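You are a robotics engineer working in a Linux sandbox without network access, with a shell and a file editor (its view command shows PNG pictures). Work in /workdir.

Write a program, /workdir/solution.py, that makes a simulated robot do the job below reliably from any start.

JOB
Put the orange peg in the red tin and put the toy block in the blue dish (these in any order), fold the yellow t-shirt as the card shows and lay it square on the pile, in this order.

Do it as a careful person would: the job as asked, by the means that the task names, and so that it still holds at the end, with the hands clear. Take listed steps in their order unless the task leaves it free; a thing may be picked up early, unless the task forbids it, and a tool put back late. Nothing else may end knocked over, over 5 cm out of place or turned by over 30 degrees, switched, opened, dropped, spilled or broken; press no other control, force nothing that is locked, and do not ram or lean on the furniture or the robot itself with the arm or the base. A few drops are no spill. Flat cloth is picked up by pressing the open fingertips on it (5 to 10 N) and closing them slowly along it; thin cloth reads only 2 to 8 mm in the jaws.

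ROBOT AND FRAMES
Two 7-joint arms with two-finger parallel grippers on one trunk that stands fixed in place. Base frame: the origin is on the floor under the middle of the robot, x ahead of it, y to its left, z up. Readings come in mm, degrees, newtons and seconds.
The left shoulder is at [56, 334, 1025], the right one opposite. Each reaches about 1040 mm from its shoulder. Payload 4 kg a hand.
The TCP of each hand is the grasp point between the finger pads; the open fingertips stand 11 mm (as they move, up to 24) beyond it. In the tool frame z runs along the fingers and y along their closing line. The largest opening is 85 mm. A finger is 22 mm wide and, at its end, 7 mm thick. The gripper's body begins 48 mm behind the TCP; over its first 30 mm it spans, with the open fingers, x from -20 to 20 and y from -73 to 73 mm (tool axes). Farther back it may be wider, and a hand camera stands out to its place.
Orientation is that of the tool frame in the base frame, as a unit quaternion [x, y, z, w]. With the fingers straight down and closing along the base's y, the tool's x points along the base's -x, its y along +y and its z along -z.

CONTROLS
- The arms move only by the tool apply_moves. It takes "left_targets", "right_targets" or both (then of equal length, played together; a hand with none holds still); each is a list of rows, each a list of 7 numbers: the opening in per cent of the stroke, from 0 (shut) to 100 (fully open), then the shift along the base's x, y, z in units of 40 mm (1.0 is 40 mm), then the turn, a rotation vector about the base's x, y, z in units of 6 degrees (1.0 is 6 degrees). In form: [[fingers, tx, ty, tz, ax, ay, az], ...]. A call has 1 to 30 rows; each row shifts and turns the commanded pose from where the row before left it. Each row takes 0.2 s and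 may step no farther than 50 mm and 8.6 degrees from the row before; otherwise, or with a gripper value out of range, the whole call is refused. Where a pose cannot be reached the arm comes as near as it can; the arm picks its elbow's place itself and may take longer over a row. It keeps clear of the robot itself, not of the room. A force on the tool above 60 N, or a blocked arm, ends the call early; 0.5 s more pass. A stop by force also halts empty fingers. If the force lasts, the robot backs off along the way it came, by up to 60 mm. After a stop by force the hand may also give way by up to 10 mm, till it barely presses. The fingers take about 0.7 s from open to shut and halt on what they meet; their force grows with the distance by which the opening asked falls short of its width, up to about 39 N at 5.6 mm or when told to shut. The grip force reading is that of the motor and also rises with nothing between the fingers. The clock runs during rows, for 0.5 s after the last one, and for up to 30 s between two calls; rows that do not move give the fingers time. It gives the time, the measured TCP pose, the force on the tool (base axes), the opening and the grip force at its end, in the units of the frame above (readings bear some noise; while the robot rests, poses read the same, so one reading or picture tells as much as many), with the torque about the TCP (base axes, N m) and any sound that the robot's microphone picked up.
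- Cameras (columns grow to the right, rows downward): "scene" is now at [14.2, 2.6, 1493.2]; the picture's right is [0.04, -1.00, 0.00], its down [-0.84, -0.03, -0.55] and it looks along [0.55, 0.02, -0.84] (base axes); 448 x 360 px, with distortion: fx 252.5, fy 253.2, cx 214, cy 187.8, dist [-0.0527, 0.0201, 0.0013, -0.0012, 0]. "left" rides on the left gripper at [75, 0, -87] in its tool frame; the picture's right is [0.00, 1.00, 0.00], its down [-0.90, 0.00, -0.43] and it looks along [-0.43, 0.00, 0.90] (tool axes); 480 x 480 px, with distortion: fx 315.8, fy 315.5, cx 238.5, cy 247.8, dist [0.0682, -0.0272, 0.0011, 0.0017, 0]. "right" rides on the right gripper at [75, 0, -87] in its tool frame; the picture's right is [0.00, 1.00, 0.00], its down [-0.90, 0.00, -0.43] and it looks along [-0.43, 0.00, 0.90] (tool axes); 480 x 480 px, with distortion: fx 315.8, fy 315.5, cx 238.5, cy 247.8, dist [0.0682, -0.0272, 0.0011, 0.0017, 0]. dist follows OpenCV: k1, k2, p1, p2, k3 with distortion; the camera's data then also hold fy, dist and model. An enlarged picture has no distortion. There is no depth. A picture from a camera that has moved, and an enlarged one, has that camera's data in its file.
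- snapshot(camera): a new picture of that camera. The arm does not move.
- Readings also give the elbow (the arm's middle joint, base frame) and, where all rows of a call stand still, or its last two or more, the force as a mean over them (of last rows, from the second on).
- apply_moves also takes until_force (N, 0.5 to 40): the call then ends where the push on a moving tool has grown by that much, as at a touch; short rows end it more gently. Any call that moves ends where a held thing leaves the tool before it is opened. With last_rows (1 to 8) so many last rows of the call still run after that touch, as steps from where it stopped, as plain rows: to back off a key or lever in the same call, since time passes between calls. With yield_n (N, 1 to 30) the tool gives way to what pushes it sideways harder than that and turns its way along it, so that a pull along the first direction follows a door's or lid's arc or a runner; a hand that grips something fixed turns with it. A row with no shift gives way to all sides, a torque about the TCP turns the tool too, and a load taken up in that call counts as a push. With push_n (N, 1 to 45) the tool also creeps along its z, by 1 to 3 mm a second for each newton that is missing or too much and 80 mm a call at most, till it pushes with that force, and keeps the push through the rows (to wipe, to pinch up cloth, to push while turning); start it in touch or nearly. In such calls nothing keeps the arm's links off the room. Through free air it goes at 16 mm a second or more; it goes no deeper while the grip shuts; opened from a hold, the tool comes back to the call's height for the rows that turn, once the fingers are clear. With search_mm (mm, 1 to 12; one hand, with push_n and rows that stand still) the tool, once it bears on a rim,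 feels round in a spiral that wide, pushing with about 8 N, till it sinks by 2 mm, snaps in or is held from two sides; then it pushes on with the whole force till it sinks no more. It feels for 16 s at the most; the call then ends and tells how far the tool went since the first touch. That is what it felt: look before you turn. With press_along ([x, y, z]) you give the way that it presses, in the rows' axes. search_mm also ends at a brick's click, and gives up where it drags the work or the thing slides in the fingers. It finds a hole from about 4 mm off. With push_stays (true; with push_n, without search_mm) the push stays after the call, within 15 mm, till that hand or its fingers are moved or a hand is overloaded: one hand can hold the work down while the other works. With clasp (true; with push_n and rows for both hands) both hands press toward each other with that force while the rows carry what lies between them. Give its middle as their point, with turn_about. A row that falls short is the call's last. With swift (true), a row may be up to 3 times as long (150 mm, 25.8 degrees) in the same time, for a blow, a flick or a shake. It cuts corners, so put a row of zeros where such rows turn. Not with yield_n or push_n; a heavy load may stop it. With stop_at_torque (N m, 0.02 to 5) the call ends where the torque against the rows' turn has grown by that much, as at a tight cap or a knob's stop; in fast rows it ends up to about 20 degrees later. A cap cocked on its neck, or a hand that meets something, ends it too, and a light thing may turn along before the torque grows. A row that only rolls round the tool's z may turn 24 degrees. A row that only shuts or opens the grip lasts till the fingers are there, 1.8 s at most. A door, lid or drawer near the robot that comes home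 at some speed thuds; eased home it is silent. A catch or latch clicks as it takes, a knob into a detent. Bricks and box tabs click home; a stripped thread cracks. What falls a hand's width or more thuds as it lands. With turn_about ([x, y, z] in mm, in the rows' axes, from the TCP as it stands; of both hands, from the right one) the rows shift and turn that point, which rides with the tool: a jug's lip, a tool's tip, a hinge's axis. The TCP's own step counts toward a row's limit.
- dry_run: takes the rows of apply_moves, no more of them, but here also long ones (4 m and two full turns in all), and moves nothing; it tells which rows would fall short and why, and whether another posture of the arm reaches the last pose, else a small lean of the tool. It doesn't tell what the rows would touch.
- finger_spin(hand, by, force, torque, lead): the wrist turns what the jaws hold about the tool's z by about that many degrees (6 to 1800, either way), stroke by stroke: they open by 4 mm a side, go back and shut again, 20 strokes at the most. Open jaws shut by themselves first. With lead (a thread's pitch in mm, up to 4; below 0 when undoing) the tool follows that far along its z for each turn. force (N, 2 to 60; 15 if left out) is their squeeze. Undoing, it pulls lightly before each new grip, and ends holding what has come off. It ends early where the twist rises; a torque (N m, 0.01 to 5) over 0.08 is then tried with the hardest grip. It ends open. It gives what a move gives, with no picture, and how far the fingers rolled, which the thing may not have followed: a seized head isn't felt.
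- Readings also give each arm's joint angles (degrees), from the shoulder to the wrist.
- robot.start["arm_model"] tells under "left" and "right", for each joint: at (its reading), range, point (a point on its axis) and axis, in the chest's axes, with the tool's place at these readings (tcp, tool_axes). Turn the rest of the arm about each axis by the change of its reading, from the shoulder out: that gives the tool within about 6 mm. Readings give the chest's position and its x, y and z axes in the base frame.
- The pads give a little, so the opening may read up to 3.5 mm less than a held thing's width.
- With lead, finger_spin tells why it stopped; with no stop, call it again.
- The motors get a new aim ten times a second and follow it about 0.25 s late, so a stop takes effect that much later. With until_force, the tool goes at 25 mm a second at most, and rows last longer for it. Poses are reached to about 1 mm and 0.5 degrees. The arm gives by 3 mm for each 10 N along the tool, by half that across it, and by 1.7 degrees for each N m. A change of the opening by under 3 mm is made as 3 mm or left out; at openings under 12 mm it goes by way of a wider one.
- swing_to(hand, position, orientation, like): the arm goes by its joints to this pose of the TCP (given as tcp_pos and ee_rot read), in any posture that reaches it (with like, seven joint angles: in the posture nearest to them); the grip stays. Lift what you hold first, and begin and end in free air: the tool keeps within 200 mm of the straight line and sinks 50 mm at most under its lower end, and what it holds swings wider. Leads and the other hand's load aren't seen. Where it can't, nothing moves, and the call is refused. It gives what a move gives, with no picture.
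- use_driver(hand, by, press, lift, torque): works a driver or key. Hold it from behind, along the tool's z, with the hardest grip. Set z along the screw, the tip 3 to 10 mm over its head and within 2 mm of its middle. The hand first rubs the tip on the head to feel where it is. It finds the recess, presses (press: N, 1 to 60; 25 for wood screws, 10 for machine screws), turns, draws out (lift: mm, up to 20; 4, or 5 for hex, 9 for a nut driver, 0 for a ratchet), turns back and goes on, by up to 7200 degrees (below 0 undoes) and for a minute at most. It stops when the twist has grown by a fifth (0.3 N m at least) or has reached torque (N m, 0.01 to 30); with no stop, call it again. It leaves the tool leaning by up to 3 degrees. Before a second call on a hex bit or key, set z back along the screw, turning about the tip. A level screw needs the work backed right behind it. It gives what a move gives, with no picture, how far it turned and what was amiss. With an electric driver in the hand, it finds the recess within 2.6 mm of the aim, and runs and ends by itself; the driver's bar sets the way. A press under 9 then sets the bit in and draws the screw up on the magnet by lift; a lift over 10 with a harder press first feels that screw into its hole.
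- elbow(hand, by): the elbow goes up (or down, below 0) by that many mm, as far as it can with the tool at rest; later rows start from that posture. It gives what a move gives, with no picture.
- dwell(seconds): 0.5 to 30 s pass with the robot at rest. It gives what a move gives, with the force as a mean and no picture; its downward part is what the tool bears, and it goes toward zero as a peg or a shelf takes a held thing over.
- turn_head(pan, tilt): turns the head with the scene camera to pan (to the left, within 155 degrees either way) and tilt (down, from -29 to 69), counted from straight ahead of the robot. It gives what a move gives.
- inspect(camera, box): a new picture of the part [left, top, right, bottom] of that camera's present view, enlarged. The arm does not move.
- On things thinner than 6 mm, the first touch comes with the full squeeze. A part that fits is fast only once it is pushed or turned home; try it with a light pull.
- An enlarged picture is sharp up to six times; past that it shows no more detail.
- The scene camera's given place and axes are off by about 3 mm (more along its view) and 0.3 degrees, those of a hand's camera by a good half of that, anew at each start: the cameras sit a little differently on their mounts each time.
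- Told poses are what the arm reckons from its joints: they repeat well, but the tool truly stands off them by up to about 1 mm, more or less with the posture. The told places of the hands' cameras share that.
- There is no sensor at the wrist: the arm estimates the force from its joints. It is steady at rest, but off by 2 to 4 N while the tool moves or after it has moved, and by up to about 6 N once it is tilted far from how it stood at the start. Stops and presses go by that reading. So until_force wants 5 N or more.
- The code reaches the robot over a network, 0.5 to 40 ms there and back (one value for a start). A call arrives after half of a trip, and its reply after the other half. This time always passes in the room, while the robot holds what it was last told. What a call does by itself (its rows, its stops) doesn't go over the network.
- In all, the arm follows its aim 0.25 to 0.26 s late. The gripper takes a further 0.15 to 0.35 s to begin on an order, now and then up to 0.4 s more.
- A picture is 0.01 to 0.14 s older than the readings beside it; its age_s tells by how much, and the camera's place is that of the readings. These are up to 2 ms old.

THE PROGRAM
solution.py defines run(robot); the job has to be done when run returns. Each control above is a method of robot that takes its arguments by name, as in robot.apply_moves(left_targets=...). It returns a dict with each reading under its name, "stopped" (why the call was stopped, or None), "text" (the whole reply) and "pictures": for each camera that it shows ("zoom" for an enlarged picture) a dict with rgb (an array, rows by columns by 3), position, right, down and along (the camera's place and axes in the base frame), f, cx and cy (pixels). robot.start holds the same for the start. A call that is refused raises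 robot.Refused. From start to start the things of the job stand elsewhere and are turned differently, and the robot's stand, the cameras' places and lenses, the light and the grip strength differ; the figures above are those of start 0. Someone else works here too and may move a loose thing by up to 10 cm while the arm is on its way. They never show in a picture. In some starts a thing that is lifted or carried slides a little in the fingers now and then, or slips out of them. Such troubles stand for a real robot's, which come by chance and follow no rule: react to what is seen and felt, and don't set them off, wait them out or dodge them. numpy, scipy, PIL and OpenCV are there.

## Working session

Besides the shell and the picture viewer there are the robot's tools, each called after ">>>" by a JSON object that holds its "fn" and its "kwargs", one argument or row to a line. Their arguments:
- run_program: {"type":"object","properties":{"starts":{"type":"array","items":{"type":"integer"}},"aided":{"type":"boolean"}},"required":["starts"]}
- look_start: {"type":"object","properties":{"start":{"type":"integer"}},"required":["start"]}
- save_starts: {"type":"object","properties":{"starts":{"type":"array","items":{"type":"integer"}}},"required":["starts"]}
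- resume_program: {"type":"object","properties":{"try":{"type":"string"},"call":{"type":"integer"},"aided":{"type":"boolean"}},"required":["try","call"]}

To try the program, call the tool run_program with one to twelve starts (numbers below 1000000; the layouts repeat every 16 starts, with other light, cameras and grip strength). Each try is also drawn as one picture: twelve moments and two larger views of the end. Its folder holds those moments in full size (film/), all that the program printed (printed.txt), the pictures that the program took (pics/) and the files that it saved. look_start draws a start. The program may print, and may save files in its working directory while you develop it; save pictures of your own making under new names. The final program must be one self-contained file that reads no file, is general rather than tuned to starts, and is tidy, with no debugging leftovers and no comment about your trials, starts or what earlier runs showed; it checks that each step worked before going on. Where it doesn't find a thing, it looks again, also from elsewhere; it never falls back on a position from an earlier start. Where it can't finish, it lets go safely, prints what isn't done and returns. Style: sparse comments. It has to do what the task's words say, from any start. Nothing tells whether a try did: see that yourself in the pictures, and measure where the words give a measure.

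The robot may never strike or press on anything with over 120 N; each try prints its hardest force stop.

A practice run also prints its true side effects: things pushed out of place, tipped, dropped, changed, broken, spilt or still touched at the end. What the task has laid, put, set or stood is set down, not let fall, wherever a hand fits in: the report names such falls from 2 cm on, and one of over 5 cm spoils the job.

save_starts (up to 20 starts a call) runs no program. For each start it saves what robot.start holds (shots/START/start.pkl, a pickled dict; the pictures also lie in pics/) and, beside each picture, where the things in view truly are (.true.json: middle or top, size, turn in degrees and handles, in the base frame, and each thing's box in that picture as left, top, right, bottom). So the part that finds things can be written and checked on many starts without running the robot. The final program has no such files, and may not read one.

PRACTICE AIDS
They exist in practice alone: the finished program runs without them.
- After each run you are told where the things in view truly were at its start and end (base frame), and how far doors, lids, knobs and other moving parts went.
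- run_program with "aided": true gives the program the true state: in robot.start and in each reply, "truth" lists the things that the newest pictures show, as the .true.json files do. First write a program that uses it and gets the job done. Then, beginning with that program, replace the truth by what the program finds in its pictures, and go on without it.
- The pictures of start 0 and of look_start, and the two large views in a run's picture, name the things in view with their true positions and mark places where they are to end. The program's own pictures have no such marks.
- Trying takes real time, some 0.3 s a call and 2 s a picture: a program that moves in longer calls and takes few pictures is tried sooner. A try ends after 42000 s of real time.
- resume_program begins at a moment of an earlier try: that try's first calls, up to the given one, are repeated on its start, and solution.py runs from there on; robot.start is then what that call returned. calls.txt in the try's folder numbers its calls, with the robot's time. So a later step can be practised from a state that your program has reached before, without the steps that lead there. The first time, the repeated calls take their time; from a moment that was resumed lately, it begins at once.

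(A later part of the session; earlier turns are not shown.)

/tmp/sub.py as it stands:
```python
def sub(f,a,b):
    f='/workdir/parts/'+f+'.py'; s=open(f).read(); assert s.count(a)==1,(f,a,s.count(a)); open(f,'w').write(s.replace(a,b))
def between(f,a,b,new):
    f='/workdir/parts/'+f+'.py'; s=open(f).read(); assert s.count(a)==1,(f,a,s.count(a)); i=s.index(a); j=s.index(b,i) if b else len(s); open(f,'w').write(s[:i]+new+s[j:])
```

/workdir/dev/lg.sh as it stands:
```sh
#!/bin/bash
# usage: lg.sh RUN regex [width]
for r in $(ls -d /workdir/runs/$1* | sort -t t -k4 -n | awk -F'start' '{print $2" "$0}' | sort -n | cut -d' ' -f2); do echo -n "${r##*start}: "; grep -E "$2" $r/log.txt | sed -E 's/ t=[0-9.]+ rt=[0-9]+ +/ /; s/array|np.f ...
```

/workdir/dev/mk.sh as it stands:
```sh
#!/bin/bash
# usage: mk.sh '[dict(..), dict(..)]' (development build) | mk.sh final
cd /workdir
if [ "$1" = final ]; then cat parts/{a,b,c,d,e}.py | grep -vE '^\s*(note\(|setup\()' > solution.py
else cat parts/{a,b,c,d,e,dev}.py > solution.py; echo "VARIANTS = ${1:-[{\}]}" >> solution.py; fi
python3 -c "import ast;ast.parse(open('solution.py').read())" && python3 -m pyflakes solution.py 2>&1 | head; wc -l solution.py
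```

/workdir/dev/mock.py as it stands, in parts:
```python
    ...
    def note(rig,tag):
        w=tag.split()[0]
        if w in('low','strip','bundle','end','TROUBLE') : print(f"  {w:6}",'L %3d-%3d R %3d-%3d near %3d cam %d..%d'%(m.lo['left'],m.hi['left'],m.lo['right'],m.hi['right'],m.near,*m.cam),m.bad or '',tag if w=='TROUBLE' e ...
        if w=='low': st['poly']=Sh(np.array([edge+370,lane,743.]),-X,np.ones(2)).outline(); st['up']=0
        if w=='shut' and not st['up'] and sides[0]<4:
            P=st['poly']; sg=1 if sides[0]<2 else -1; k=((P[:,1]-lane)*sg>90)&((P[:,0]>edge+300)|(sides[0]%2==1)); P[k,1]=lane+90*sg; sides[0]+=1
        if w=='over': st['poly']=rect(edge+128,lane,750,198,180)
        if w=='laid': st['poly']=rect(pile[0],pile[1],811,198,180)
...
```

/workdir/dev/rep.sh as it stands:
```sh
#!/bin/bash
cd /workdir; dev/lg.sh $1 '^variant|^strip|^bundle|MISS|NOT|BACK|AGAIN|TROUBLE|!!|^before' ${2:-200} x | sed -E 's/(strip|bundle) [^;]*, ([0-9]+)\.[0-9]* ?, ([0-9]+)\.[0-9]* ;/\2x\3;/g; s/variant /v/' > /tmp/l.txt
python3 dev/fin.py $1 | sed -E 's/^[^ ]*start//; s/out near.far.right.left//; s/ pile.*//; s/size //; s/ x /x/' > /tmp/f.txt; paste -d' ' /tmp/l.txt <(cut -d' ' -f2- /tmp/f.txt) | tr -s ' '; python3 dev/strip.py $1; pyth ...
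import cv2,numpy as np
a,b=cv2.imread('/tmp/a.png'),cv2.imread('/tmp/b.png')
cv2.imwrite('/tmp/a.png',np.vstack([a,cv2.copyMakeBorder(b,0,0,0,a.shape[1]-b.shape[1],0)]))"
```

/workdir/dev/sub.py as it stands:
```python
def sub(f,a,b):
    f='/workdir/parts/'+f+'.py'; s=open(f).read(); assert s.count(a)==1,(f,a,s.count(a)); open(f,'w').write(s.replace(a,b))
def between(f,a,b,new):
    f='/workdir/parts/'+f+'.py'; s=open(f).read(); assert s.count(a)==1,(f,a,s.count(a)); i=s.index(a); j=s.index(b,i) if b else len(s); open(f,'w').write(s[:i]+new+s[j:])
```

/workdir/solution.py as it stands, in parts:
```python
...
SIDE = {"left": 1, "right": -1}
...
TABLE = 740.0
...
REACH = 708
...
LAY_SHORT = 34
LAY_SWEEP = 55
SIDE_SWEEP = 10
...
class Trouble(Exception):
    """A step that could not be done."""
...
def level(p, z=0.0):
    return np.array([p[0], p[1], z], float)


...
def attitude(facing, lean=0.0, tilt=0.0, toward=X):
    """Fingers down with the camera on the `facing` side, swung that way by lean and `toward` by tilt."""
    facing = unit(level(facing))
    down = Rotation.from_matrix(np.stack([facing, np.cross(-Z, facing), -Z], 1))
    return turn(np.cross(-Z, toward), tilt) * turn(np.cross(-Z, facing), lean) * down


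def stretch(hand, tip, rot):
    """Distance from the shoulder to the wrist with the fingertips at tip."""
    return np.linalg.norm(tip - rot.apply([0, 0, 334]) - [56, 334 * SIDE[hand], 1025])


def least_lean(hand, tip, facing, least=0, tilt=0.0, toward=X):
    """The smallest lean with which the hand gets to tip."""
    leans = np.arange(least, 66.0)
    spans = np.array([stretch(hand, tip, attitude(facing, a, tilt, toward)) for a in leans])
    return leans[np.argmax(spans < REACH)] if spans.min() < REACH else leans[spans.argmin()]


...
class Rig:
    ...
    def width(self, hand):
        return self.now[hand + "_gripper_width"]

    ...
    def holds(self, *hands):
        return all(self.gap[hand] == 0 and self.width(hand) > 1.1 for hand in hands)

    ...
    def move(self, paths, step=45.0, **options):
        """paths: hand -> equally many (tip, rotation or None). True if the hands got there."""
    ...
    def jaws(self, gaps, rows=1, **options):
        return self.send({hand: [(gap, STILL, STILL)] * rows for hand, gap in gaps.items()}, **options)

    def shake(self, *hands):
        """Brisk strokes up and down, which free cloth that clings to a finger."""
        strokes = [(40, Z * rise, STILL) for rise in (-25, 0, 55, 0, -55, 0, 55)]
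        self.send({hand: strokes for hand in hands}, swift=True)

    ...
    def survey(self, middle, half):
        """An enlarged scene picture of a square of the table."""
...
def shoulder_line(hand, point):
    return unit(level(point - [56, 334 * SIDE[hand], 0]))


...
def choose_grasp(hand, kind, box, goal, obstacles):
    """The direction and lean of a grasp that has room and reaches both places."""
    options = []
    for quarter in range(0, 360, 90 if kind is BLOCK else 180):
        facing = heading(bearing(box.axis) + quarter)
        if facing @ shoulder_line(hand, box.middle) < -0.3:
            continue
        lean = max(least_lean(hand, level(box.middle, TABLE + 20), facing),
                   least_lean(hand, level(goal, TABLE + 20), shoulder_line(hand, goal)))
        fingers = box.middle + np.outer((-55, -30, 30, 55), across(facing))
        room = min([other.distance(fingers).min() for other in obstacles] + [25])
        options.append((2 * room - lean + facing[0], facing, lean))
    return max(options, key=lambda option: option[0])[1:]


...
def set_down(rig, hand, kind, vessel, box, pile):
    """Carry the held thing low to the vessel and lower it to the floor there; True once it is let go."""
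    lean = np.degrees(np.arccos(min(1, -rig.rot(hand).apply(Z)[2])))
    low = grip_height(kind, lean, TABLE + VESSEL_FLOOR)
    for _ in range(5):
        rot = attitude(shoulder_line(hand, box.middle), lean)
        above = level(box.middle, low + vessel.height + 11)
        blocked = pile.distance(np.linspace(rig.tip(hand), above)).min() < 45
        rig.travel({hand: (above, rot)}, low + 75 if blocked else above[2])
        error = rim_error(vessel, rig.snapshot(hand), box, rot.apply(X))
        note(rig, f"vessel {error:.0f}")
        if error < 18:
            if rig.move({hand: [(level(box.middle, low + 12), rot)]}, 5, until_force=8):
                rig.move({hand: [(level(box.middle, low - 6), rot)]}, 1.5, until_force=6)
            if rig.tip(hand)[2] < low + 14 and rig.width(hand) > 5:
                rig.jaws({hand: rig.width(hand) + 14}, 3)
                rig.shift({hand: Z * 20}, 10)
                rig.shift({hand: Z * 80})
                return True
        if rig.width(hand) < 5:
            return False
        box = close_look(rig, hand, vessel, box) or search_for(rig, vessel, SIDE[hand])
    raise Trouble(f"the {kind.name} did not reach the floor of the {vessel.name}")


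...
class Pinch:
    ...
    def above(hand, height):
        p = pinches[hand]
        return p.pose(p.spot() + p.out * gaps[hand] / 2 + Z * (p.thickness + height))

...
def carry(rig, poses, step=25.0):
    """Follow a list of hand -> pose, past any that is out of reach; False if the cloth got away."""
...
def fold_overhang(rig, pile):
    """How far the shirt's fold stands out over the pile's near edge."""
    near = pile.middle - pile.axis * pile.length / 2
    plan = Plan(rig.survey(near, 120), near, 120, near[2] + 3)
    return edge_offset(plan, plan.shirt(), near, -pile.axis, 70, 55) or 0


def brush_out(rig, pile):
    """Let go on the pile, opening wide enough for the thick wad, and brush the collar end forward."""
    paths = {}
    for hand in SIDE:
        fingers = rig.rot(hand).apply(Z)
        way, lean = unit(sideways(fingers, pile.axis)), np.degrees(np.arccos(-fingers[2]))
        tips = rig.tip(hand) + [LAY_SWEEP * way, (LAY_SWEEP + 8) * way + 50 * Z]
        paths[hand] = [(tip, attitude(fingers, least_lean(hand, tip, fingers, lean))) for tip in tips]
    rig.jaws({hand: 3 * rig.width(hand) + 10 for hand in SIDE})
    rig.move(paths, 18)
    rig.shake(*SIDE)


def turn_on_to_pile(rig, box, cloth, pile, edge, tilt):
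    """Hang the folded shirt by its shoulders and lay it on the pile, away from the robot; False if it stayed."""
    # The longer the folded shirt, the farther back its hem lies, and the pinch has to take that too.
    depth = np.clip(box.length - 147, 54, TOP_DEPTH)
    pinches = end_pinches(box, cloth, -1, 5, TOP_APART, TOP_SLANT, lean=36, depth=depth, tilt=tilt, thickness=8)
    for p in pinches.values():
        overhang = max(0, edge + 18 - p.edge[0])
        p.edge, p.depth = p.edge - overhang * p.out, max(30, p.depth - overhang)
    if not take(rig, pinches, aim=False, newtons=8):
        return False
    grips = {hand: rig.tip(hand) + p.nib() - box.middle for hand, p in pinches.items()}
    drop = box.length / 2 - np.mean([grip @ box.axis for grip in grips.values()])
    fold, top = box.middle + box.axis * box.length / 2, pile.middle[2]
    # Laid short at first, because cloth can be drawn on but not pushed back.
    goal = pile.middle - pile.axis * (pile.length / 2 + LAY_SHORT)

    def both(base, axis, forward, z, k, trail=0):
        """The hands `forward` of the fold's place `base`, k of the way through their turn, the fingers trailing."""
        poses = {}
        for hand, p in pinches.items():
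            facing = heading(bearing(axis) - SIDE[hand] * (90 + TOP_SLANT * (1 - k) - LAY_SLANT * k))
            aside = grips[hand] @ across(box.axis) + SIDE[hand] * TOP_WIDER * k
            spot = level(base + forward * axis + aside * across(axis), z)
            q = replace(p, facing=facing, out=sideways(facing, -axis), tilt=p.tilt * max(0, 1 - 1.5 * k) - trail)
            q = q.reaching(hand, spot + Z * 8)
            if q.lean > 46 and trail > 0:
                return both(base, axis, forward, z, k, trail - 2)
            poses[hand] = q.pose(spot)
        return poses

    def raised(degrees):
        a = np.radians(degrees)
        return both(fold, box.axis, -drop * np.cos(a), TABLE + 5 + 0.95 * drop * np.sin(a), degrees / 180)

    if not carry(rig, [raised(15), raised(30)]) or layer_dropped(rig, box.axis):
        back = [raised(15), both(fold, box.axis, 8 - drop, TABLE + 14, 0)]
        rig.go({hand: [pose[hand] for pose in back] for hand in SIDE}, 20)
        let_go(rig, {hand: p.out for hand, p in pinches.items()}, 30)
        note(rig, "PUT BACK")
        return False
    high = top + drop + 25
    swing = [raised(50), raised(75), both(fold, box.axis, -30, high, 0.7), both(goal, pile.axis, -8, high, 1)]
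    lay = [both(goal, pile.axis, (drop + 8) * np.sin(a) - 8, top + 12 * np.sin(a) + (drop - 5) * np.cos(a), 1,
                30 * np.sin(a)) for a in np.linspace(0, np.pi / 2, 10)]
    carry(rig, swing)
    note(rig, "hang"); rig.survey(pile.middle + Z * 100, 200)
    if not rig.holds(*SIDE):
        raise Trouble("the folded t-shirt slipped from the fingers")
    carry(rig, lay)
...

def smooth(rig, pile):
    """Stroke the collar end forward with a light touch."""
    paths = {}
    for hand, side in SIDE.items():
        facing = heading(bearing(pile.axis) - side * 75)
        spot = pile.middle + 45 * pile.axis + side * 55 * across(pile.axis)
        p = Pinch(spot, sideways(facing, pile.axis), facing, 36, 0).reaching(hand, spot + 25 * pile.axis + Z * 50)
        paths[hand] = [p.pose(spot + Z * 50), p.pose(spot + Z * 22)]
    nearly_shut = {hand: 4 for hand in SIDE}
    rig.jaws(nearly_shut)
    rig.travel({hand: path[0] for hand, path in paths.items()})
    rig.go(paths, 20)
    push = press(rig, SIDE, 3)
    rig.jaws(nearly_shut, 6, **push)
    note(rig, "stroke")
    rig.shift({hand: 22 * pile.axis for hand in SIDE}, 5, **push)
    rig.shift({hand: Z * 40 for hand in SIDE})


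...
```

View /tmp/a.png

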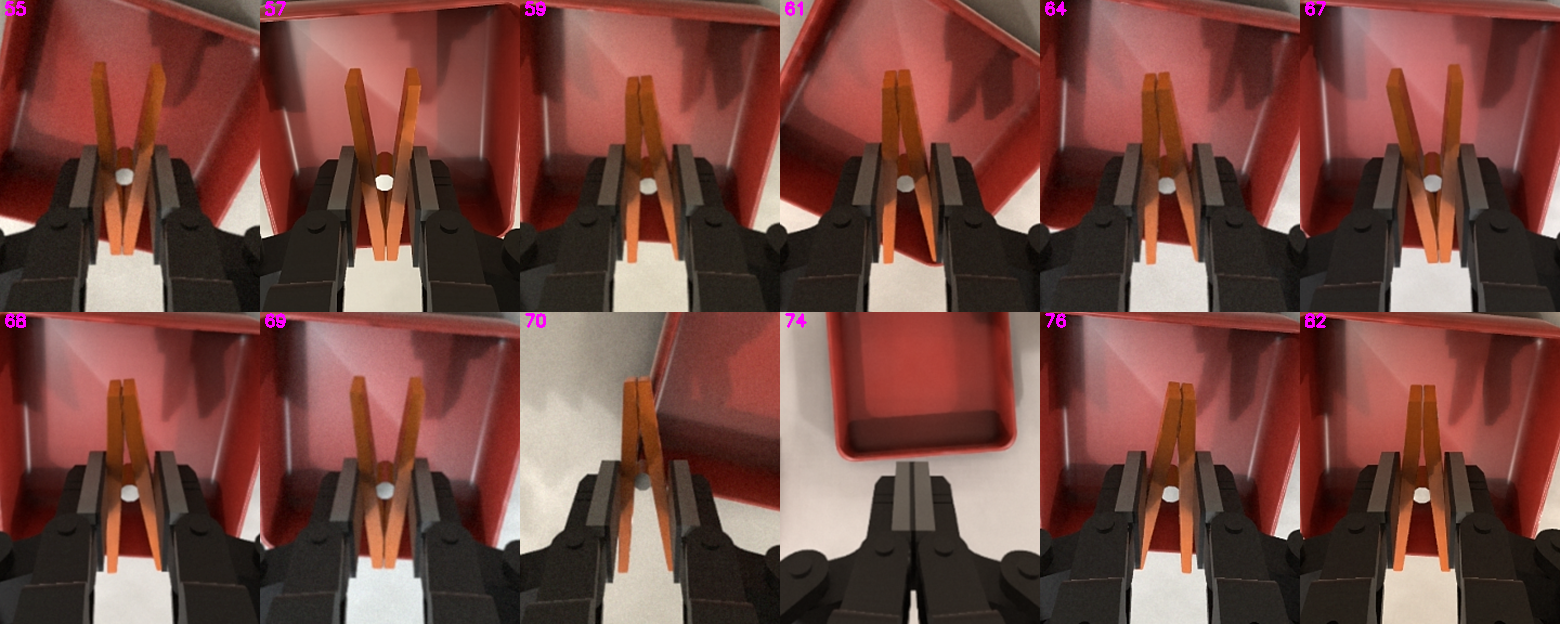

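```bash
cd /workdir/dev && python3 - <<'P'
from sub import *
sub('c','''        lean = max(least_lean(hand, level(box.middle, TABLE + 20), facing),
                   least_lean(hand, level(goal, TABLE + 20), shoulder_line(hand, goal)))
''','''        above = level(box.middle, TABLE + 85)
        lean = max(least_lean(hand, above, facing), least_lean(hand, level(goal, above[2]), shoulder_line(hand, goal)))
        short = max(0, stretch(hand, above, attitude(facing, lean)) - REACH)
''')
sub('c','(2 * room - lean + facing[0], facing, lean)','(2 * room - 20 * short - lean + facing[0], facing, lean)')
sub('c','low + vessel.height + 11','low + vessel.height + 28')
sub('c','low + 75 if blocked','low + 90 if blocked')
sub('c','Carry the held thing low to the vessel','Carry the held thing to the vessel')
between('d','def brush_out(rig, pile):','def turn_on_to_pile','''def drape(rig, pile, poses, radius):
    """Lay the hanging shirt over the pile's near edge, draw it on and brush its collar end forward."""
    # It is laid short at first, because cloth can be drawn on but not pushed back.
    carry(rig, [poses(radius * np.sin(a) - 25 * np.cos(a), radius * np.cos(a) + 12 * np.sin(a), 30 * np.sin(a))
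                for a in np.linspace(0, np.pi / 2, 9)])
    forward = radius
    for _ in range(4):
        over = fold_overhang(rig, pile)
        note(rig, f"laid {over}")
        if over <= 2:
            break
        forward = min(forward + over + 2, radius + 55)
        carry(rig, [poses(forward, 12, 30)], 8)
    carry(rig, [poses(forward, 12, END_TRAIL)])
    rig.jaws({hand: 3 * rig.width(hand) + 10 for hand in SIDE})
    for _ in range(5):
        forward += 11
        rig.move({hand: [pose] for hand, pose in poses(forward, 12, END_TRAIL).items()})
        note(rig, f"brush {fold_overhang(rig, pile)}")
        if fold_overhang(rig, pile) < -10:
            break
    rig.move({hand: [pose] for hand, pose in poses(forward + 10, 62, 0).items()}, 18)
    rig.shake(*SIDE)


''')
between('d','''    # Laid short at first''','''

    def both(base''','''    near = pile.middle - pile.axis * pile.length / 2''')
sub('d','''    if not carry(rig, [raised(15), raised(30)])''','''    def on_pile(forward, height, trail):
        return both(near, pile.axis, forward, top + height, 1, trail)

    if not carry(rig, [raised(15), raised(30)])''')
between('d','    high = top + drop + 25','def smooth(','''    carry(rig, [raised(50), raised(75), both(fold, box.axis, -30, top + drop + 25, 0.7), on_pile(-25, drop + 25, 0)])
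    note(rig, "hang"); rig.survey(pile.middle + Z * 100, 200)
    if not rig.holds(*SIDE):
        raise Trouble("the folded t-shirt slipped from the fingers")
    drape(rig, pile, on_pile, drop - LAY_SHORT)
    return True


''')
sub('a','LAY_SWEEP = 55','END_TRAIL = 10')
P
cd .. && sed -i 's/ && python3 -m pyflakes solution.py 2>&1 | head;/;/' dev/mk.sh && dev/mk.sh '[dict(),dict(END_TRAIL=0)]' && python3 dev/mock.py 3 10 0 | grep TROUBLE | cut -c1-190
```

```text
1203 solution.py
  TROUBLE L 378-713 R 330-677 near  84 cam -103..0  TROUBLE folding the t-shirt on to the pile: the t-shirt does not lie front up on the pile
  TROUBLE L 336-710 R 294-651 near  84 cam -103..0  TROUBLE folding the t-shirt on to the pile: the t-shirt does not lie front up on the pile
  TROUBLE L 323-697 R 289-629 near  84 cam -103..0  TROUBLE folding the t-shirt on to the pile: the t-shirt does not lie front up on the pile
```

>>> {"fn": "run_program", "kwargs": {
  "starts": [55,59,61,64,67,68,70,76,82,71,72,73]
}}

```text
start 55: the program ran to its end; ended at 322 s after 223 calls; force stops 0; side effects: none; picture: runs/060_start55/film.png
truly, at the start (base frame, mm): orange peg middle [493.0, 303.0, 748.0], turned -118.0 degrees; red tin top [614.0, 363.0, 744.0], turned 75.0 degrees; toy block middle [586.0, -161.0, 756.0], turned 158.0 degrees; blue dish top [695.0, -370.0, 744.0], turned -90.0 degrees; yellow t-shirt middle [625.0, 40.0, 742.0], its own corners (two of the hem, then the upper outer ends) [[420.0, 191.0, 742.0], [420.0, -111.0, 743.0], [726.0, -190.0, 743.0], [726.0, 270.0, 743.0]], the middle of its top edge [805.0, 40.0, 742.0], 100% lying open; folded green t-shirt middle [530.0, -330.0, 791.0], turned -90.0 degrees; folded cream t-shirt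 middle [532.0, -325.0, 770.0], turned -89.0 degrees; folded blue t-shirt middle [527.0, -331.0, 750.0], turned -91.0 degrees; red tin middle [614.0, 363.0, 760.0], turned 75.0 degrees; blue dish middle [695.0, -370.0, 750.0], turned -90.0 degrees
truly, at the end (base frame, mm): orange peg middle [617.0, 363.0, 752.0], turned -178.0 degrees; red tin top [614.0, 363.0, 744.0], turned 75.0 degrees; toy block middle [693.0, -370.0, 760.0], turned 177.0 degrees; blue dish top [695.0, -370.0, 744.0], turned -90.0 degrees; yellow t-shirt middle [505.0, -337.0, 817.0], its own corners (two of the hem, then the upper outer ends) [[587.0, -315.0, 813.0], [578.0, -370.0, 810.0], [506.0, -302.0, 813.0], [527.0, -369.0, 813.0]], the middle of its top edge [594.0, -330.0, 818.0], 25% lying open; folded green t-shirt middle [531.0, -330.0, 791.0], turned -90.0 degrees; folded cream t-shirt middle [532.0, -325.0, 770.0], turned -89.0 degrees; folded blue t-shirt middle [527.0, -331.0, 750.0], turned -91.0 degrees; red tin middle [614.0, 363.0, 760.0], turned 75.0 degrees; blue dish middle [695.0, -370.0, 750.0], turned -90.0 degrees

start 59: the program ran to its end; ended at 306 s after 209 calls; force stops 0; side effects: none; picture: runs/060_start59/film.png
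truly, at the start (base frame, mm): orange peg middle [473.0, 322.0, 748.0], turned -24.0 degrees; red tin top [655.0, 385.0, 744.0], turned -90.0 degrees; toy block middle [561.0, -155.0, 756.0], turned -71.0 degrees; blue dish top [770.0, -289.0, 744.0], turned 100.0 degrees; yellow t-shirt middle [625.0, 40.0, 742.0], its own corners (two of the hem, then the upper outer ends) [[420.0, 191.0, 742.0], [420.0, -111.0, 743.0], [726.0, -190.0, 743.0], [726.0, 270.0, 743.0]], the middle of its top edge [805.0, 40.0, 742.0], 100% lying open; folded green t-shirt middle [530.0, -330.0, 791.0], turned -90.0 degrees; folded cream t-shirt middle [532.0, -325.0, 770.0], turned -89.0 degrees; folded blue t-shirt middle [527.0, -331.0, 750.0], turned -91.0 degrees; red tin middle [655.0, 385.0, 760.0], turned -90.0 degrees; blue dish middle [770.0, -289.0, 750.0], turned 100.0 degrees
truly, at the end (base frame, mm): orange peg middle [655.0, 383.0, 752.0], turned 10.0 degrees; red tin top [655.0, 385.0, 744.0], turned -90.0 degrees; toy block middle [772.0, -290.0, 760.0], turned -87.0 degrees; blue dish top [770.0, -289.0, 744.0], turned 100.0 degrees; yellow t-shirt middle [512.0, -326.0, 814.0], its own corners (two of the hem, then the upper outer ends) [[590.0, -293.0, 810.0], [573.0, -389.0, 811.0], [500.0, -287.0, 815.0], [535.0, -367.0, 811.0]], the middle of its top edge [617.0, -324.0, 803.0], 28% lying open; folded green t-shirt middle [531.0, -330.0, 791.0], turned -90.0 degrees; folded cream t-shirt middle [532.0, -325.0, 770.0], turned -89.0 degrees; folded blue t-shirt middle [527.0, -331.0, 750.0], turned -91.0 degrees; red tin middle [655.0, 385.0, 760.0], turned -90.0 degrees

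start 61: the program ran to its end; ended at 309 s after 211 calls; force stops 0; side effects: none; picture: runs/060_start61/film.png
truly, at the start (base frame, mm): orange peg middle [599.0, 328.0, 748.0], turned 24.0 degrees; red tin top [568.0, 482.0, 744.0], turned -106.0 degrees; toy block middle [725.0, -205.0, 756.0], turned 108.0 degrees; blue dish top [695.0, -320.0, 744.0], turned -90.0 degrees; yellow t-shirt middle [625.0, 90.0, 742.0], its own corners (two of the hem, then the upper outer ends) [[420.0, 241.0, 742.0], [420.0, -61.0, 743.0], [726.0, -140.0, 743.0], [726.0, 320.0, 743.0]], the middle of its top edge [805.0, 90.0, 742.0], 100% lying open; red tin middle [568.0, 482.0, 760.0], turned -106.0 degrees; folded green t-shirt middle [531.0, -280.0, 791.0], turned -90.0 degrees; folded cream t-shirt middle [532.0, -275.0, 770.0], turned -89.0 degrees; folded blue t-shirt middle [527.0, -281.0, 750.0], turned -91.0 degrees
truly, at the end (base frame, mm): orange peg middle [571.0, 481.0, 752.0], turned 14.0 degrees; red tin top [568.0, 482.0, 744.0], turned -106.0 degrees; toy block middle [696.0, -322.0, 760.0], turned -179.0 degrees; blue dish top [695.0, -320.0, 744.0], turned -90.0 degrees; yellow t-shirt middle [511.0, -285.0, 814.0], its own corners (two of the hem, then the upper outer ends) [[594.0, -260.0, 810.0], [582.0, -322.0, 813.0], [538.0, -244.0, 811.0], [532.0, -329.0, 815.0]], the middle of its top edge [600.0, -294.0, 809.0], 27% lying open; red tin middle [568.0, 482.0, 760.0], turned -106.0 degrees; folded green t-shirt middle [531.0, -280.0, 791.0], turned -90.0 degrees; folded cream t-shirt middle [532.0, -275.0, 770.0], turned -89.0 degrees; folded blue t-shirt middle [527.0, -281.0, 750.0], turned -91.0 degrees; blue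 dish middle [695.0, -320.0, 750.0], turned -90.0 degrees

start 64: the program ran to its end; ended at 314 s after 209 calls; force stops 0; side effects: none; picture: runs/060_start64/film.png
truly, at the start (base frame, mm): orange peg middle [529.0, 347.0, 748.0], turned -12.0 degrees; red tin top [655.0, 435.0, 744.0], turned -90.0 degrees; toy block middle [752.0, -198.0, 756.0], turned -147.0 degrees; blue dish top [695.0, -320.0, 744.0], turned -90.0 degrees; yellow t-shirt middle [640.0, 113.0, 742.0], its own corners (two of the hem, then the upper outer ends) [[443.0, 274.0, 742.0], [427.0, -27.0, 742.0], [729.0, -123.0, 743.0], [753.0, 337.0, 743.0]], the middle of its top edge [820.0, 103.0, 742.0], 100% lying open; folded green t-shirt middle [530.0, -280.0, 791.0], turned -90.0 degrees; folded cream t-shirt middle [532.0, -275.0, 770.0], turned -89.0 degrees; folded blue t-shirt middle [527.0, -281.0, 750.0], turned -91.0 degrees; red tin middle [655.0, 435.0, 760.0], turned -90.0 degrees
truly, at the end (base frame, mm): orange peg middle [657.0, 432.0, 752.0], turned 10.0 degrees; red tin top [655.0, 435.0, 744.0], turned -90.0 degrees; toy block middle [695.0, -320.0, 760.0], turned -179.0 degrees; blue dish top [695.0, -320.0, 744.0], turned -90.0 degrees; yellow t-shirt middle [515.0, -279.0, 812.0], its own corners (two of the hem, then the upper outer ends) [[613.0, -260.0, 809.0], [603.0, -308.0, 812.0], [521.0, -234.0, 809.0], [507.0, -331.0, 815.0]], the middle of its top edge [611.0, -280.0, 808.0], 27% lying open; red tin middle [655.0, 435.0, 760.0], turned -90.0 degrees; folded green t-shirt middle [531.0, -280.0, 791.0], turned -90.0 degrees; folded cream t-shirt middle [532.0, -275.0, 770.0], turned -89.0 degrees; folded blue t-shirt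 middle [527.0, -281.0, 750.0], turned -91.0 degrees; blue dish middle [695.0, -320.0, 750.0], turned -90.0 degrees

start 67: the program ran to its end; ended at 314 s after 207 calls; force stops 0; side effects: none; picture: runs/060_start67/film.png
truly, at the start (base frame, mm): orange peg middle [500.0, 358.0, 748.0], turned 108.0 degrees; red tin top [705.0, 385.0, 744.0], turned -90.0 degrees; toy block middle [663.0, -162.0, 756.0], turned 6.0 degrees; blue dish top [745.0, -370.0, 744.0], turned -90.0 degrees; yellow t-shirt middle [688.0, 54.0, 742.0], its own corners (two of the hem, then the upper outer ends) [[482.0, 203.0, 742.0], [484.0, -98.0, 743.0], [790.0, -176.0, 743.0], [787.0, 285.0, 743.0]], the middle of its top edge [868.0, 55.0, 742.0], 100% lying open; folded green t-shirt middle [580.0, -330.0, 791.0], turned -90.0 degrees; folded cream t-shirt middle [582.0, -325.0, 770.0], turned -89.0 degrees; folded blue t-shirt middle [577.0, -331.0, 750.0], turned -91.0 degrees; blue dish middle [745.0, -370.0, 750.0], turned -90.0 degrees
truly, at the end (base frame, mm): orange peg middle [708.0, 382.0, 752.0], turned -172.0 degrees; red tin top [705.0, 385.0, 744.0], turned -90.0 degrees; toy block middle [743.0, -370.0, 760.0], turned 87.0 degrees; blue dish top [745.0, -370.0, 744.0], turned -90.0 degrees; yellow t-shirt middle [571.0, -333.0, 813.0], its own corners (two of the hem, then the upper outer ends) [[649.0, -302.0, 810.0], [642.0, -356.0, 812.0], [570.0, -297.0, 810.0], [593.0, -380.0, 819.0]], the middle of its top edge [669.0, -328.0, 804.0], 27% lying open; folded green t-shirt middle [581.0, -330.0, 791.0], turned -90.0 degrees; folded cream t-shirt middle [582.0, -325.0, 770.0], turned -89.0 degrees; folded blue t-shirt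 middle [577.0, -331.0, 750.0], turned -91.0 degrees; red tin middle [705.0, 385.0, 760.0], turned -90.0 degrees; blue dish middle [745.0, -370.0, 750.0], turned -90.0 degrees

start 68: the program ran to its end; ended at 298 s after 209 calls; force stops 0; side effects: none; picture: runs/060_start68/film.png
truly, at the start (base frame, mm): orange peg middle [518.0, 287.0, 748.0], turned 12.0 degrees; red tin top [655.0, 385.0, 744.0], turned -90.0 degrees; toy block middle [693.0, -256.0, 756.0], turned 173.0 degrees; blue dish top [695.0, -370.0, 744.0], turned -90.0 degrees; yellow t-shirt middle [616.0, 59.0, 742.0], its own corners (two of the hem, then the upper outer ends) [[406.0, 202.0, 742.0], [416.0, -99.0, 742.0], [725.0, -167.0, 743.0], [709.0, 293.0, 743.0]], the middle of its top edge [796.0, 65.0, 742.0], 100% lying open; red tin middle [655.0, 385.0, 760.0], turned -90.0 degrees; folded green t-shirt middle [530.0, -330.0, 791.0], turned -90.0 degrees; folded cream t-shirt middle [532.0, -325.0, 770.0], turned -89.0 degrees; folded blue t-shirt middle [527.0, -331.0, 750.0], turned -91.0 degrees; blue dish middle [695.0, -370.0, 750.0], turned -90.0 degrees
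truly, at the end (base frame, mm): orange peg middle [658.0, 384.0, 752.0], turned 8.0 degrees; red tin top [655.0, 385.0, 744.0], turned -90.0 degrees; toy block middle [697.0, -370.0, 760.0], turned 87.0 degrees; blue dish top [695.0, -370.0, 744.0], turned -90.0 degrees; yellow t-shirt middle [503.0, -324.0, 817.0], its own corners (two of the hem, then the upper outer ends) [[588.0, -324.0, 810.0], [566.0, -352.0, 810.0], [515.0, -295.0, 809.0], [509.0, -373.0, 815.0]], the middle of its top edge [598.0, -337.0, 804.0], 24% lying open; folded green t-shirt middle [531.0, -330.0, 791.0], turned -90.0 degrees; folded cream t-shirt middle [532.0, -325.0, 770.0], turned -89.0 degrees; folded blue t-shirt middle [527.0, -331.0, 750.0], turned -91.0 degrees; red tin middle [655.0, 385.0, 760.0], turned -90.0 degrees; blue dish middle [695.0, -370.0, 750.0], turned -90.0 degrees

start 70: the program ran to its end; ended at 307 s after 203 calls; force stops 0; side effects: none; picture: runs/060_start70/film.png
truly, at the start (base frame, mm): orange peg middle [560.0, 444.0, 748.0], turned 9.0 degrees; red tin top [655.0, 335.0, 744.0], turned -90.0 degrees; toy block middle [776.0, -267.0, 756.0], turned 148.0 degrees; blue dish top [695.0, -420.0, 744.0], turned -90.0 degrees; yellow t-shirt middle [625.0, -10.0, 742.0], its own corners (two of the hem, then the upper outer ends) [[420.0, 141.0, 742.0], [420.0, -161.0, 743.0], [726.0, -240.0, 743.0], [726.0, 220.0, 743.0]], the middle of its top edge [805.0, -10.0, 742.0], 100% lying open; folded green t-shirt middle [530.0, -380.0, 791.0], turned -90.0 degrees; folded cream t-shirt middle [532.0, -375.0, 770.0], turned -89.0 degrees; red tin middle [655.0, 335.0, 760.0], turned -90.0 degrees; folded blue t-shirt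 middle [527.0, -381.0, 750.0], turned -91.0 degrees; blue dish middle [695.0, -420.0, 750.0], turned -90.0 degrees
truly, at the end (base frame, mm): orange peg middle [656.0, 336.0, 752.0], turned 4.0 degrees; red tin top [655.0, 335.0, 744.0], turned -90.0 degrees; toy block middle [694.0, -419.0, 760.0], turned 172.0 degrees; blue dish top [695.0, -420.0, 744.0], turned -90.0 degrees; yellow t-shirt middle [509.0, -380.0, 814.0], its own corners (two of the hem, then the upper outer ends) [[603.0, -345.0, 810.0], [598.0, -409.0, 811.0], [525.0, -339.0, 809.0], [505.0, -426.0, 817.0]], the middle of its top edge [600.0, -387.0, 809.0], 26% lying open; folded green t-shirt middle [531.0, -380.0, 791.0], turned -90.0 degrees; folded cream t-shirt middle [532.0, -375.0, 770.0], turned -89.0 degrees; folded blue t-shirt middle [527.0, -381.0, 750.0], turned -91.0 degrees; blue dish middle [695.0, -420.0, 750.0], turned -90.0 degrees; red tin middle [655.0, 335.0, 760.0], turned -90.0 degrees

start 76: the program ran to its end; ended at 326 s after 226 calls; force stops 0; side effects: none; picture: runs/060_start76/film.png
truly, at the start (base frame, mm): orange peg middle [522.0, 347.0, 748.0], turned -69.0 degrees; red tin top [655.0, 385.0, 744.0], turned -90.0 degrees; toy block middle [722.0, -219.0, 756.0], turned 92.0 degrees; blue dish top [744.0, -325.0, 744.0], turned -180.0 degrees; yellow t-shirt middle [624.0, 67.0, 742.0], its own corners (two of the hem, then the upper outer ends) [[416.0, 213.0, 742.0], [422.0, -88.0, 742.0], [730.0, -161.0, 743.0], [720.0, 299.0, 743.0]], the middle of its top edge [804.0, 71.0, 742.0], 100% lying open; folded green t-shirt middle [546.0, -338.0, 791.0], turned -86.0 degrees; folded cream t-shirt middle [546.0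, -330.0, 770.0], turned -85.0 degrees; red tin middle [655.0, 385.0, 760.0], turned -90.0 degrees; folded blue t-shirt middle [542.0, -338.0, 750.0], turned -87.0 degrees; blue dish middle [744.0, -325.0, 750.0], turned -180.0 degrees
truly, at the end (base frame, mm): orange peg middle [654.0, 381.0, 752.0], turned 3.0 degrees; red tin top [655.0, 385.0, 744.0], turned -90.0 degrees; toy block middle [744.0, -326.0, 760.0], turned 91.0 degrees; blue dish top [744.0, -325.0, 744.0], turned -180.0 degrees; yellow t-shirt middle [529.0, -336.0, 815.0], its own corners (two of the hem, then the upper outer ends) [[621.0, -302.0, 815.0], [605.0, -369.0, 810.0], [542.0, -288.0, 810.0], [544.0, -378.0, 820.0]], the middle of its top edge [617.0, -324.0, 807.0], 27% lying open; folded green t-shirt middle [546.0, -338.0, 791.0], turned -86.0 degrees; folded cream t-shirt middle [546.0, -330.0, 770.0], turned -85.0 degrees; folded blue t-shirt middle [542.0, -338.0, 750.0], turned -87.0 degrees; red tin middle [655.0, 385.0, 760.0], turned -90.0 degrees

start 82: the program ran to its end; ended at 312 s after 207 calls; force stops 0; side effects: none; picture: runs/060_start82/film.png
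truly, at the start (base frame, mm): orange peg middle [471.0, 388.0, 748.0], turned 29.0 degrees; red tin top [655.0, 385.0, 744.0], turned -90.0 degrees; toy block middle [770.0, -219.0, 756.0], turned -109.0 degrees; blue dish top [695.0, -370.0, 744.0], turned -90.0 degrees; yellow t-shirt middle [641.0, 57.0, 742.0], its own corners (two of the hem, then the upper outer ends) [[442.0, 215.0, 742.0], [430.0, -85.0, 742.0], [732.0, -177.0, 743.0], [751.0, 283.0, 743.0]], the middle of its top edge [821.0, 49.0, 742.0], 100% lying open; folded green t-shirt middle [530.0, -330.0, 791.0], turned -90.0 degrees; red tin middle [655.0, 385.0, 760.0], turned -90.0 degrees; folded cream t-shirt middle [532.0, -325.0, 770.0], turned -89.0 degrees; folded blue t-shirt middle [527.0, -331.0, 750.0], turned -91.0 degrees; blue dish middle [695.0, -370.0, 750.0], turned -90.0 degrees
truly, at the end (base frame, mm): orange peg middle [654.0, 386.0, 752.0], turned 8.0 degrees; red tin top [655.0, 385.0, 744.0], turned -90.0 degrees; toy block middle [692.0, -371.0, 760.0], turned -93.0 degrees; blue dish top [695.0, -370.0, 744.0], turned -90.0 degrees; yellow t-shirt middle [519.0, -324.0, 813.0], its own corners (two of the hem, then the upper outer ends) [[603.0, -296.0, 810.0], [590.0, -371.0, 815.0], [521.0, -288.0, 809.0], [534.0, -359.0, 818.0]], the middle of its top edge [607.0, -332.0, 811.0], 28% lying open; folded green t-shirt middle [531.0, -330.0, 791.0], turned -90.0 degrees; folded cream t-shirt middle [532.0, -325.0, 770.0], turned -89.0 degrees; folded blue t-shirt middle [527.0, -331.0, 750.0], turned -91.0 degrees; red tin middle [655.0, 385.0, 760.0], turned -90.0 degrees; blue dish middle [695.0, -370.0, 750.0], turned -90.0 degrees

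start 71: the program ran to its end; ended at 309 s after 207 calls; force stops 0; side effects: none; picture: runs/060_start71/film.png
truly, at the start (base frame, mm): orange peg middle [493.0, 303.0, 748.0], turned -118.0 degrees; red tin top [614.0, 363.0, 744.0], turned 75.0 degrees; toy block middle [586.0, -161.0, 756.0], turned 158.0 degrees; blue dish top [695.0, -370.0, 744.0], turned -90.0 degrees; yellow t-shirt middle [625.0, 40.0, 742.0], its own corners (two of the hem, then the upper outer ends) [[420.0, 191.0, 742.0], [420.0, -111.0, 743.0], [726.0, -190.0, 743.0], [726.0, 270.0, 743.0]], the middle of its top edge [805.0, 40.0, 742.0], 100% lying open; folded green t-shirt middle [530.0, -330.0, 791.0], turned -90.0 degrees; folded cream t-shirt middle [532.0, -325.0, 770.0], turned -89.0 degrees; folded blue t-shirt middle [527.0, -331.0, 750.0], turned -91.0 degrees; red tin middle [614.0, 363.0, 760.0], turned 75.0 degrees; blue dish middle [695.0, -370.0, 750.0], turned -90.0 degrees
truly, at the end (base frame, mm): orange peg middle [616.0, 360.0, 752.0], turned -178.0 degrees; red tin top [614.0, 363.0, 744.0], turned 75.0 degrees; toy block middle [694.0, -370.0, 760.0], turned 87.0 degrees; blue dish top [695.0, -370.0, 744.0], turned -90.0 degrees; yellow t-shirt middle [517.0, -334.0, 814.0], its own corners (two of the hem, then the upper outer ends) [[620.0, -316.0, 813.0], [601.0, -362.0, 811.0], [517.0, -291.0, 810.0], [536.0, -389.0, 825.0]], the middle of its top edge [606.0, -322.0, 813.0], 26% lying open; folded green t-shirt middle [531.0, -330.0, 791.0], turned -90.0 degrees; folded cream t-shirt middle [532.0, -325.0, 770.0], turned -89.0 degrees; folded blue t-shirt middle [527.0, -331.0, 750.0], turned -91.0 degrees; red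 tin middle [614.0, 363.0, 760.0], turned 75.0 degrees; blue dish middle [695.0, -370.0, 750.0], turned -90.0 degrees

start 72: the program ran to its end; ended at 307 s after 207 calls; force stops 0; side effects: none; picture: runs/060_start72/film.png
truly, at the start (base frame, mm): orange peg middle [476.0, 276.0, 748.0], turned -175.0 degrees; red tin top [655.0, 335.0, 744.0], turned -90.0 degrees; toy block middle [749.0, -312.0, 756.0], turned 1.0 degrees; blue dish top [695.0, -420.0, 744.0], turned -90.0 degrees; yellow t-shirt middle [625.0, -10.0, 742.0], its own corners (two of the hem, then the upper outer ends) [[420.0, 141.0, 742.0], [420.0, -161.0, 743.0], [726.0, -240.0, 743.0], [726.0, 220.0, 743.0]], the middle of its top edge [805.0, -10.0, 742.0], 100% lying open; folded green t-shirt middle [531.0, -380.0, 791.0], turned -90.0 degrees; folded cream t-shirt middle [532.0, -375.0, 770.0], turned -89.0 degrees; red tin middle [655.0, 335.0, 760.0], turned -90.0 degrees; folded blue t-shirt middle [527.0, -381.0, 750.0], turned -91.0 degrees; blue dish middle [695.0, -420.0, 750.0], turned -90.0 degrees
truly, at the end (base frame, mm): orange peg middle [660.0, 335.0, 752.0], turned -175.0 degrees; red tin top [655.0, 335.0, 744.0], turned -90.0 degrees; toy block middle [696.0, -421.0, 760.0], turned -98.0 degrees; blue dish top [695.0, -420.0, 744.0], turned -90.0 degrees; yellow t-shirt middle [516.0, -381.0, 815.0], its own corners (two of the hem, then the upper outer ends) [[597.0, -356.0, 810.0], [587.0, -417.0, 812.0], [538.0, -332.0, 811.0], [516.0, -417.0, 816.0]], the middle of its top edge [610.0, -393.0, 809.0], 25% lying open; folded green t-shirt middle [531.0, -380.0, 791.0], turned -90.0 degrees; folded cream t-shirt middle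 [532.0, -375.0, 770.0], turned -89.0 degrees; folded blue t-shirt middle [527.0, -381.0, 750.0], turned -91.0 degrees; blue dish middle [695.0, -420.0, 750.0], turned -90.0 degrees; red tin middle [655.0, 335.0, 760.0], turned -90.0 degrees

start 73: the program ran to its end; ended at 307 s after 204 calls; force stops 0; side effects: none; picture: runs/060_start73/film.png
truly, at the start (base frame, mm): orange peg middle [451.0, 206.0, 748.0], turned -103.0 degrees; red tin top [655.0, 285.0, 744.0], turned -90.0 degrees; toy block middle [728.0, -354.0, 756.0], turned 131.0 degrees; blue dish top [695.0, -470.0, 744.0], turned -90.0 degrees; yellow t-shirt middle [626.0, -39.0, 742.0], its own corners (two of the hem, then the upper outer ends) [[418.0, 107.0, 742.0], [424.0, -194.0, 742.0], [732.0, -267.0, 743.0], [722.0, 193.0, 743.0]], the middle of its top edge [806.0, -35.0, 742.0], 100% lying open; red tin middle [655.0, 285.0, 760.0], turned -90.0 degrees; folded green t-shirt middle [530.0, -430.0, 791.0], turned -90.0 degrees; folded cream t-shirt middle [532.0, -425.0, 770.0], turned -89.0 degrees; folded blue t-shirt middle [527.0, -431.0, 750.0], turned -91.0 degrees; blue dish middle [695.0, -470.0, 750.0], turned -90.0 degrees
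truly, at the end (base frame, mm): orange peg middle [662.0, 282.0, 752.0], turned 175.0 degrees; red tin top [655.0, 285.0, 744.0], turned -90.0 degrees; toy block middle [694.0, -471.0, 760.0], turned 78.0 degrees; blue dish top [695.0, -470.0, 744.0], turned -90.0 degrees; yellow t-shirt middle [519.0, -438.0, 813.0], its own corners (two of the hem, then the upper outer ends) [[606.0, -413.0, 811.0], [618.0, -461.0, 815.0], [512.0, -396.0, 810.0], [518.0, -472.0, 813.0]], the middle of its top edge [614.0, -438.0, 812.0], 27% lying open; folded green t-shirt middle [532.0, -430.0, 791.0], turned -90.0 degrees; folded cream t-shirt middle [532.0, -425.0, 770.0], turned -89.0 degrees; folded blue t-shirt middle [527.0, -431.0, 750.0], turned -91.0 degrees; blue dish middle [695.0, -470.0, 750.0], turned -90.0 degrees; red tin middle [655.0, 285.0, 760.0], turned -90.0 degrees
```

```bash
cd /workdir && dev/rep.sh 060 2>&1 | cut -c1-200 | head -12; for r in runs/060*; do echo "${r##*start} $(grep -E '^(laid|brush|look)' $r/log.txt | sed -E 's/ t=.*//; s/laid //; s/brush /b/; s/\.5//' | tr '\n' ' ')"; done
```

```text
55: v0 ;396x175;211x179;before 6. 5. -19. 1. ; [ 6 -17 5 1] 187x186 turn -1 fill 0.90
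59: v0 ;394x186;214x198; [ 4 4 2 10] 206x194 turn 0 fill 0.89
61: v0 ;400x176;210x192; [ 6 -8 5 3] 189x186 turn -5 fill 0.92
64: v1 ;390x167;203x176; [ 5 6 -4 9] 206x179 turn -6 fill 0.88
67: v0 ;385x180;211x195; [-3 4 13 0] 197x193 turn 2 fill 0.85
68: v1 ;406x171;223x178; [ 19 -10 -8 12] 194x174 turn -10 fill 0.89
70: v1 ;403x170;207x175; [ 8 -8 -1 2] 193x177 turn -4 fill 0.91
71: v0 ;394x168;204x178; [ 0 1 -5 -1] 196x174 turn -2 fill 0.92
72: v1 ;404x170;215x183; [ 2 0 -7 2] 200x174 turn -6 fill 0.89
73: v0 ;391x171;200x179; [-1 5 4 -8] 199x178 turn 1 fill 0.91
76: v1 ;AGAIN ;405x175;217x184; [ 0 -5 -1 7] 185x184 turn -9 fill 0.92
82: v0 ;398x193;211x206; [-5 -2 -1 12] 187x196 turn -4 fill 0.90
55 10 6 3 2 b2 b2 b2 b2 b2 look 2 look 2 
59 12 2 -3 b-4 b-6 b-7 b-8 b-8 look -8 
61 18 4 -2 b-2 b-1 b-1 b-1 b-1 look -1 
64 23 1 b-1 b-5 b-8 b-9 b-12 look -10 
67 40 -3 b-4 b-4 b-5 b-7 b-13 look -9 
68 4 2 1 b0 b-0 b-2 b-2 b-2 look -1 
70 30 -5 b-8 b-8 b-10 look -9 
71 40 -4 b-5 b-5 b-6 b-6 b-6 look -6 
72 24 -0 b-1 b-1 b-1 b-2 b-2 look -2 
73 33 -3 b-2 b-3 b-5 b-11 look -10 
76 18 8 4 0 b-2 b-2 b-2 b-2 b-2 look -2 
82 33 -2 b-4 b-4 b-4 b-4 b-4 look -4 
```

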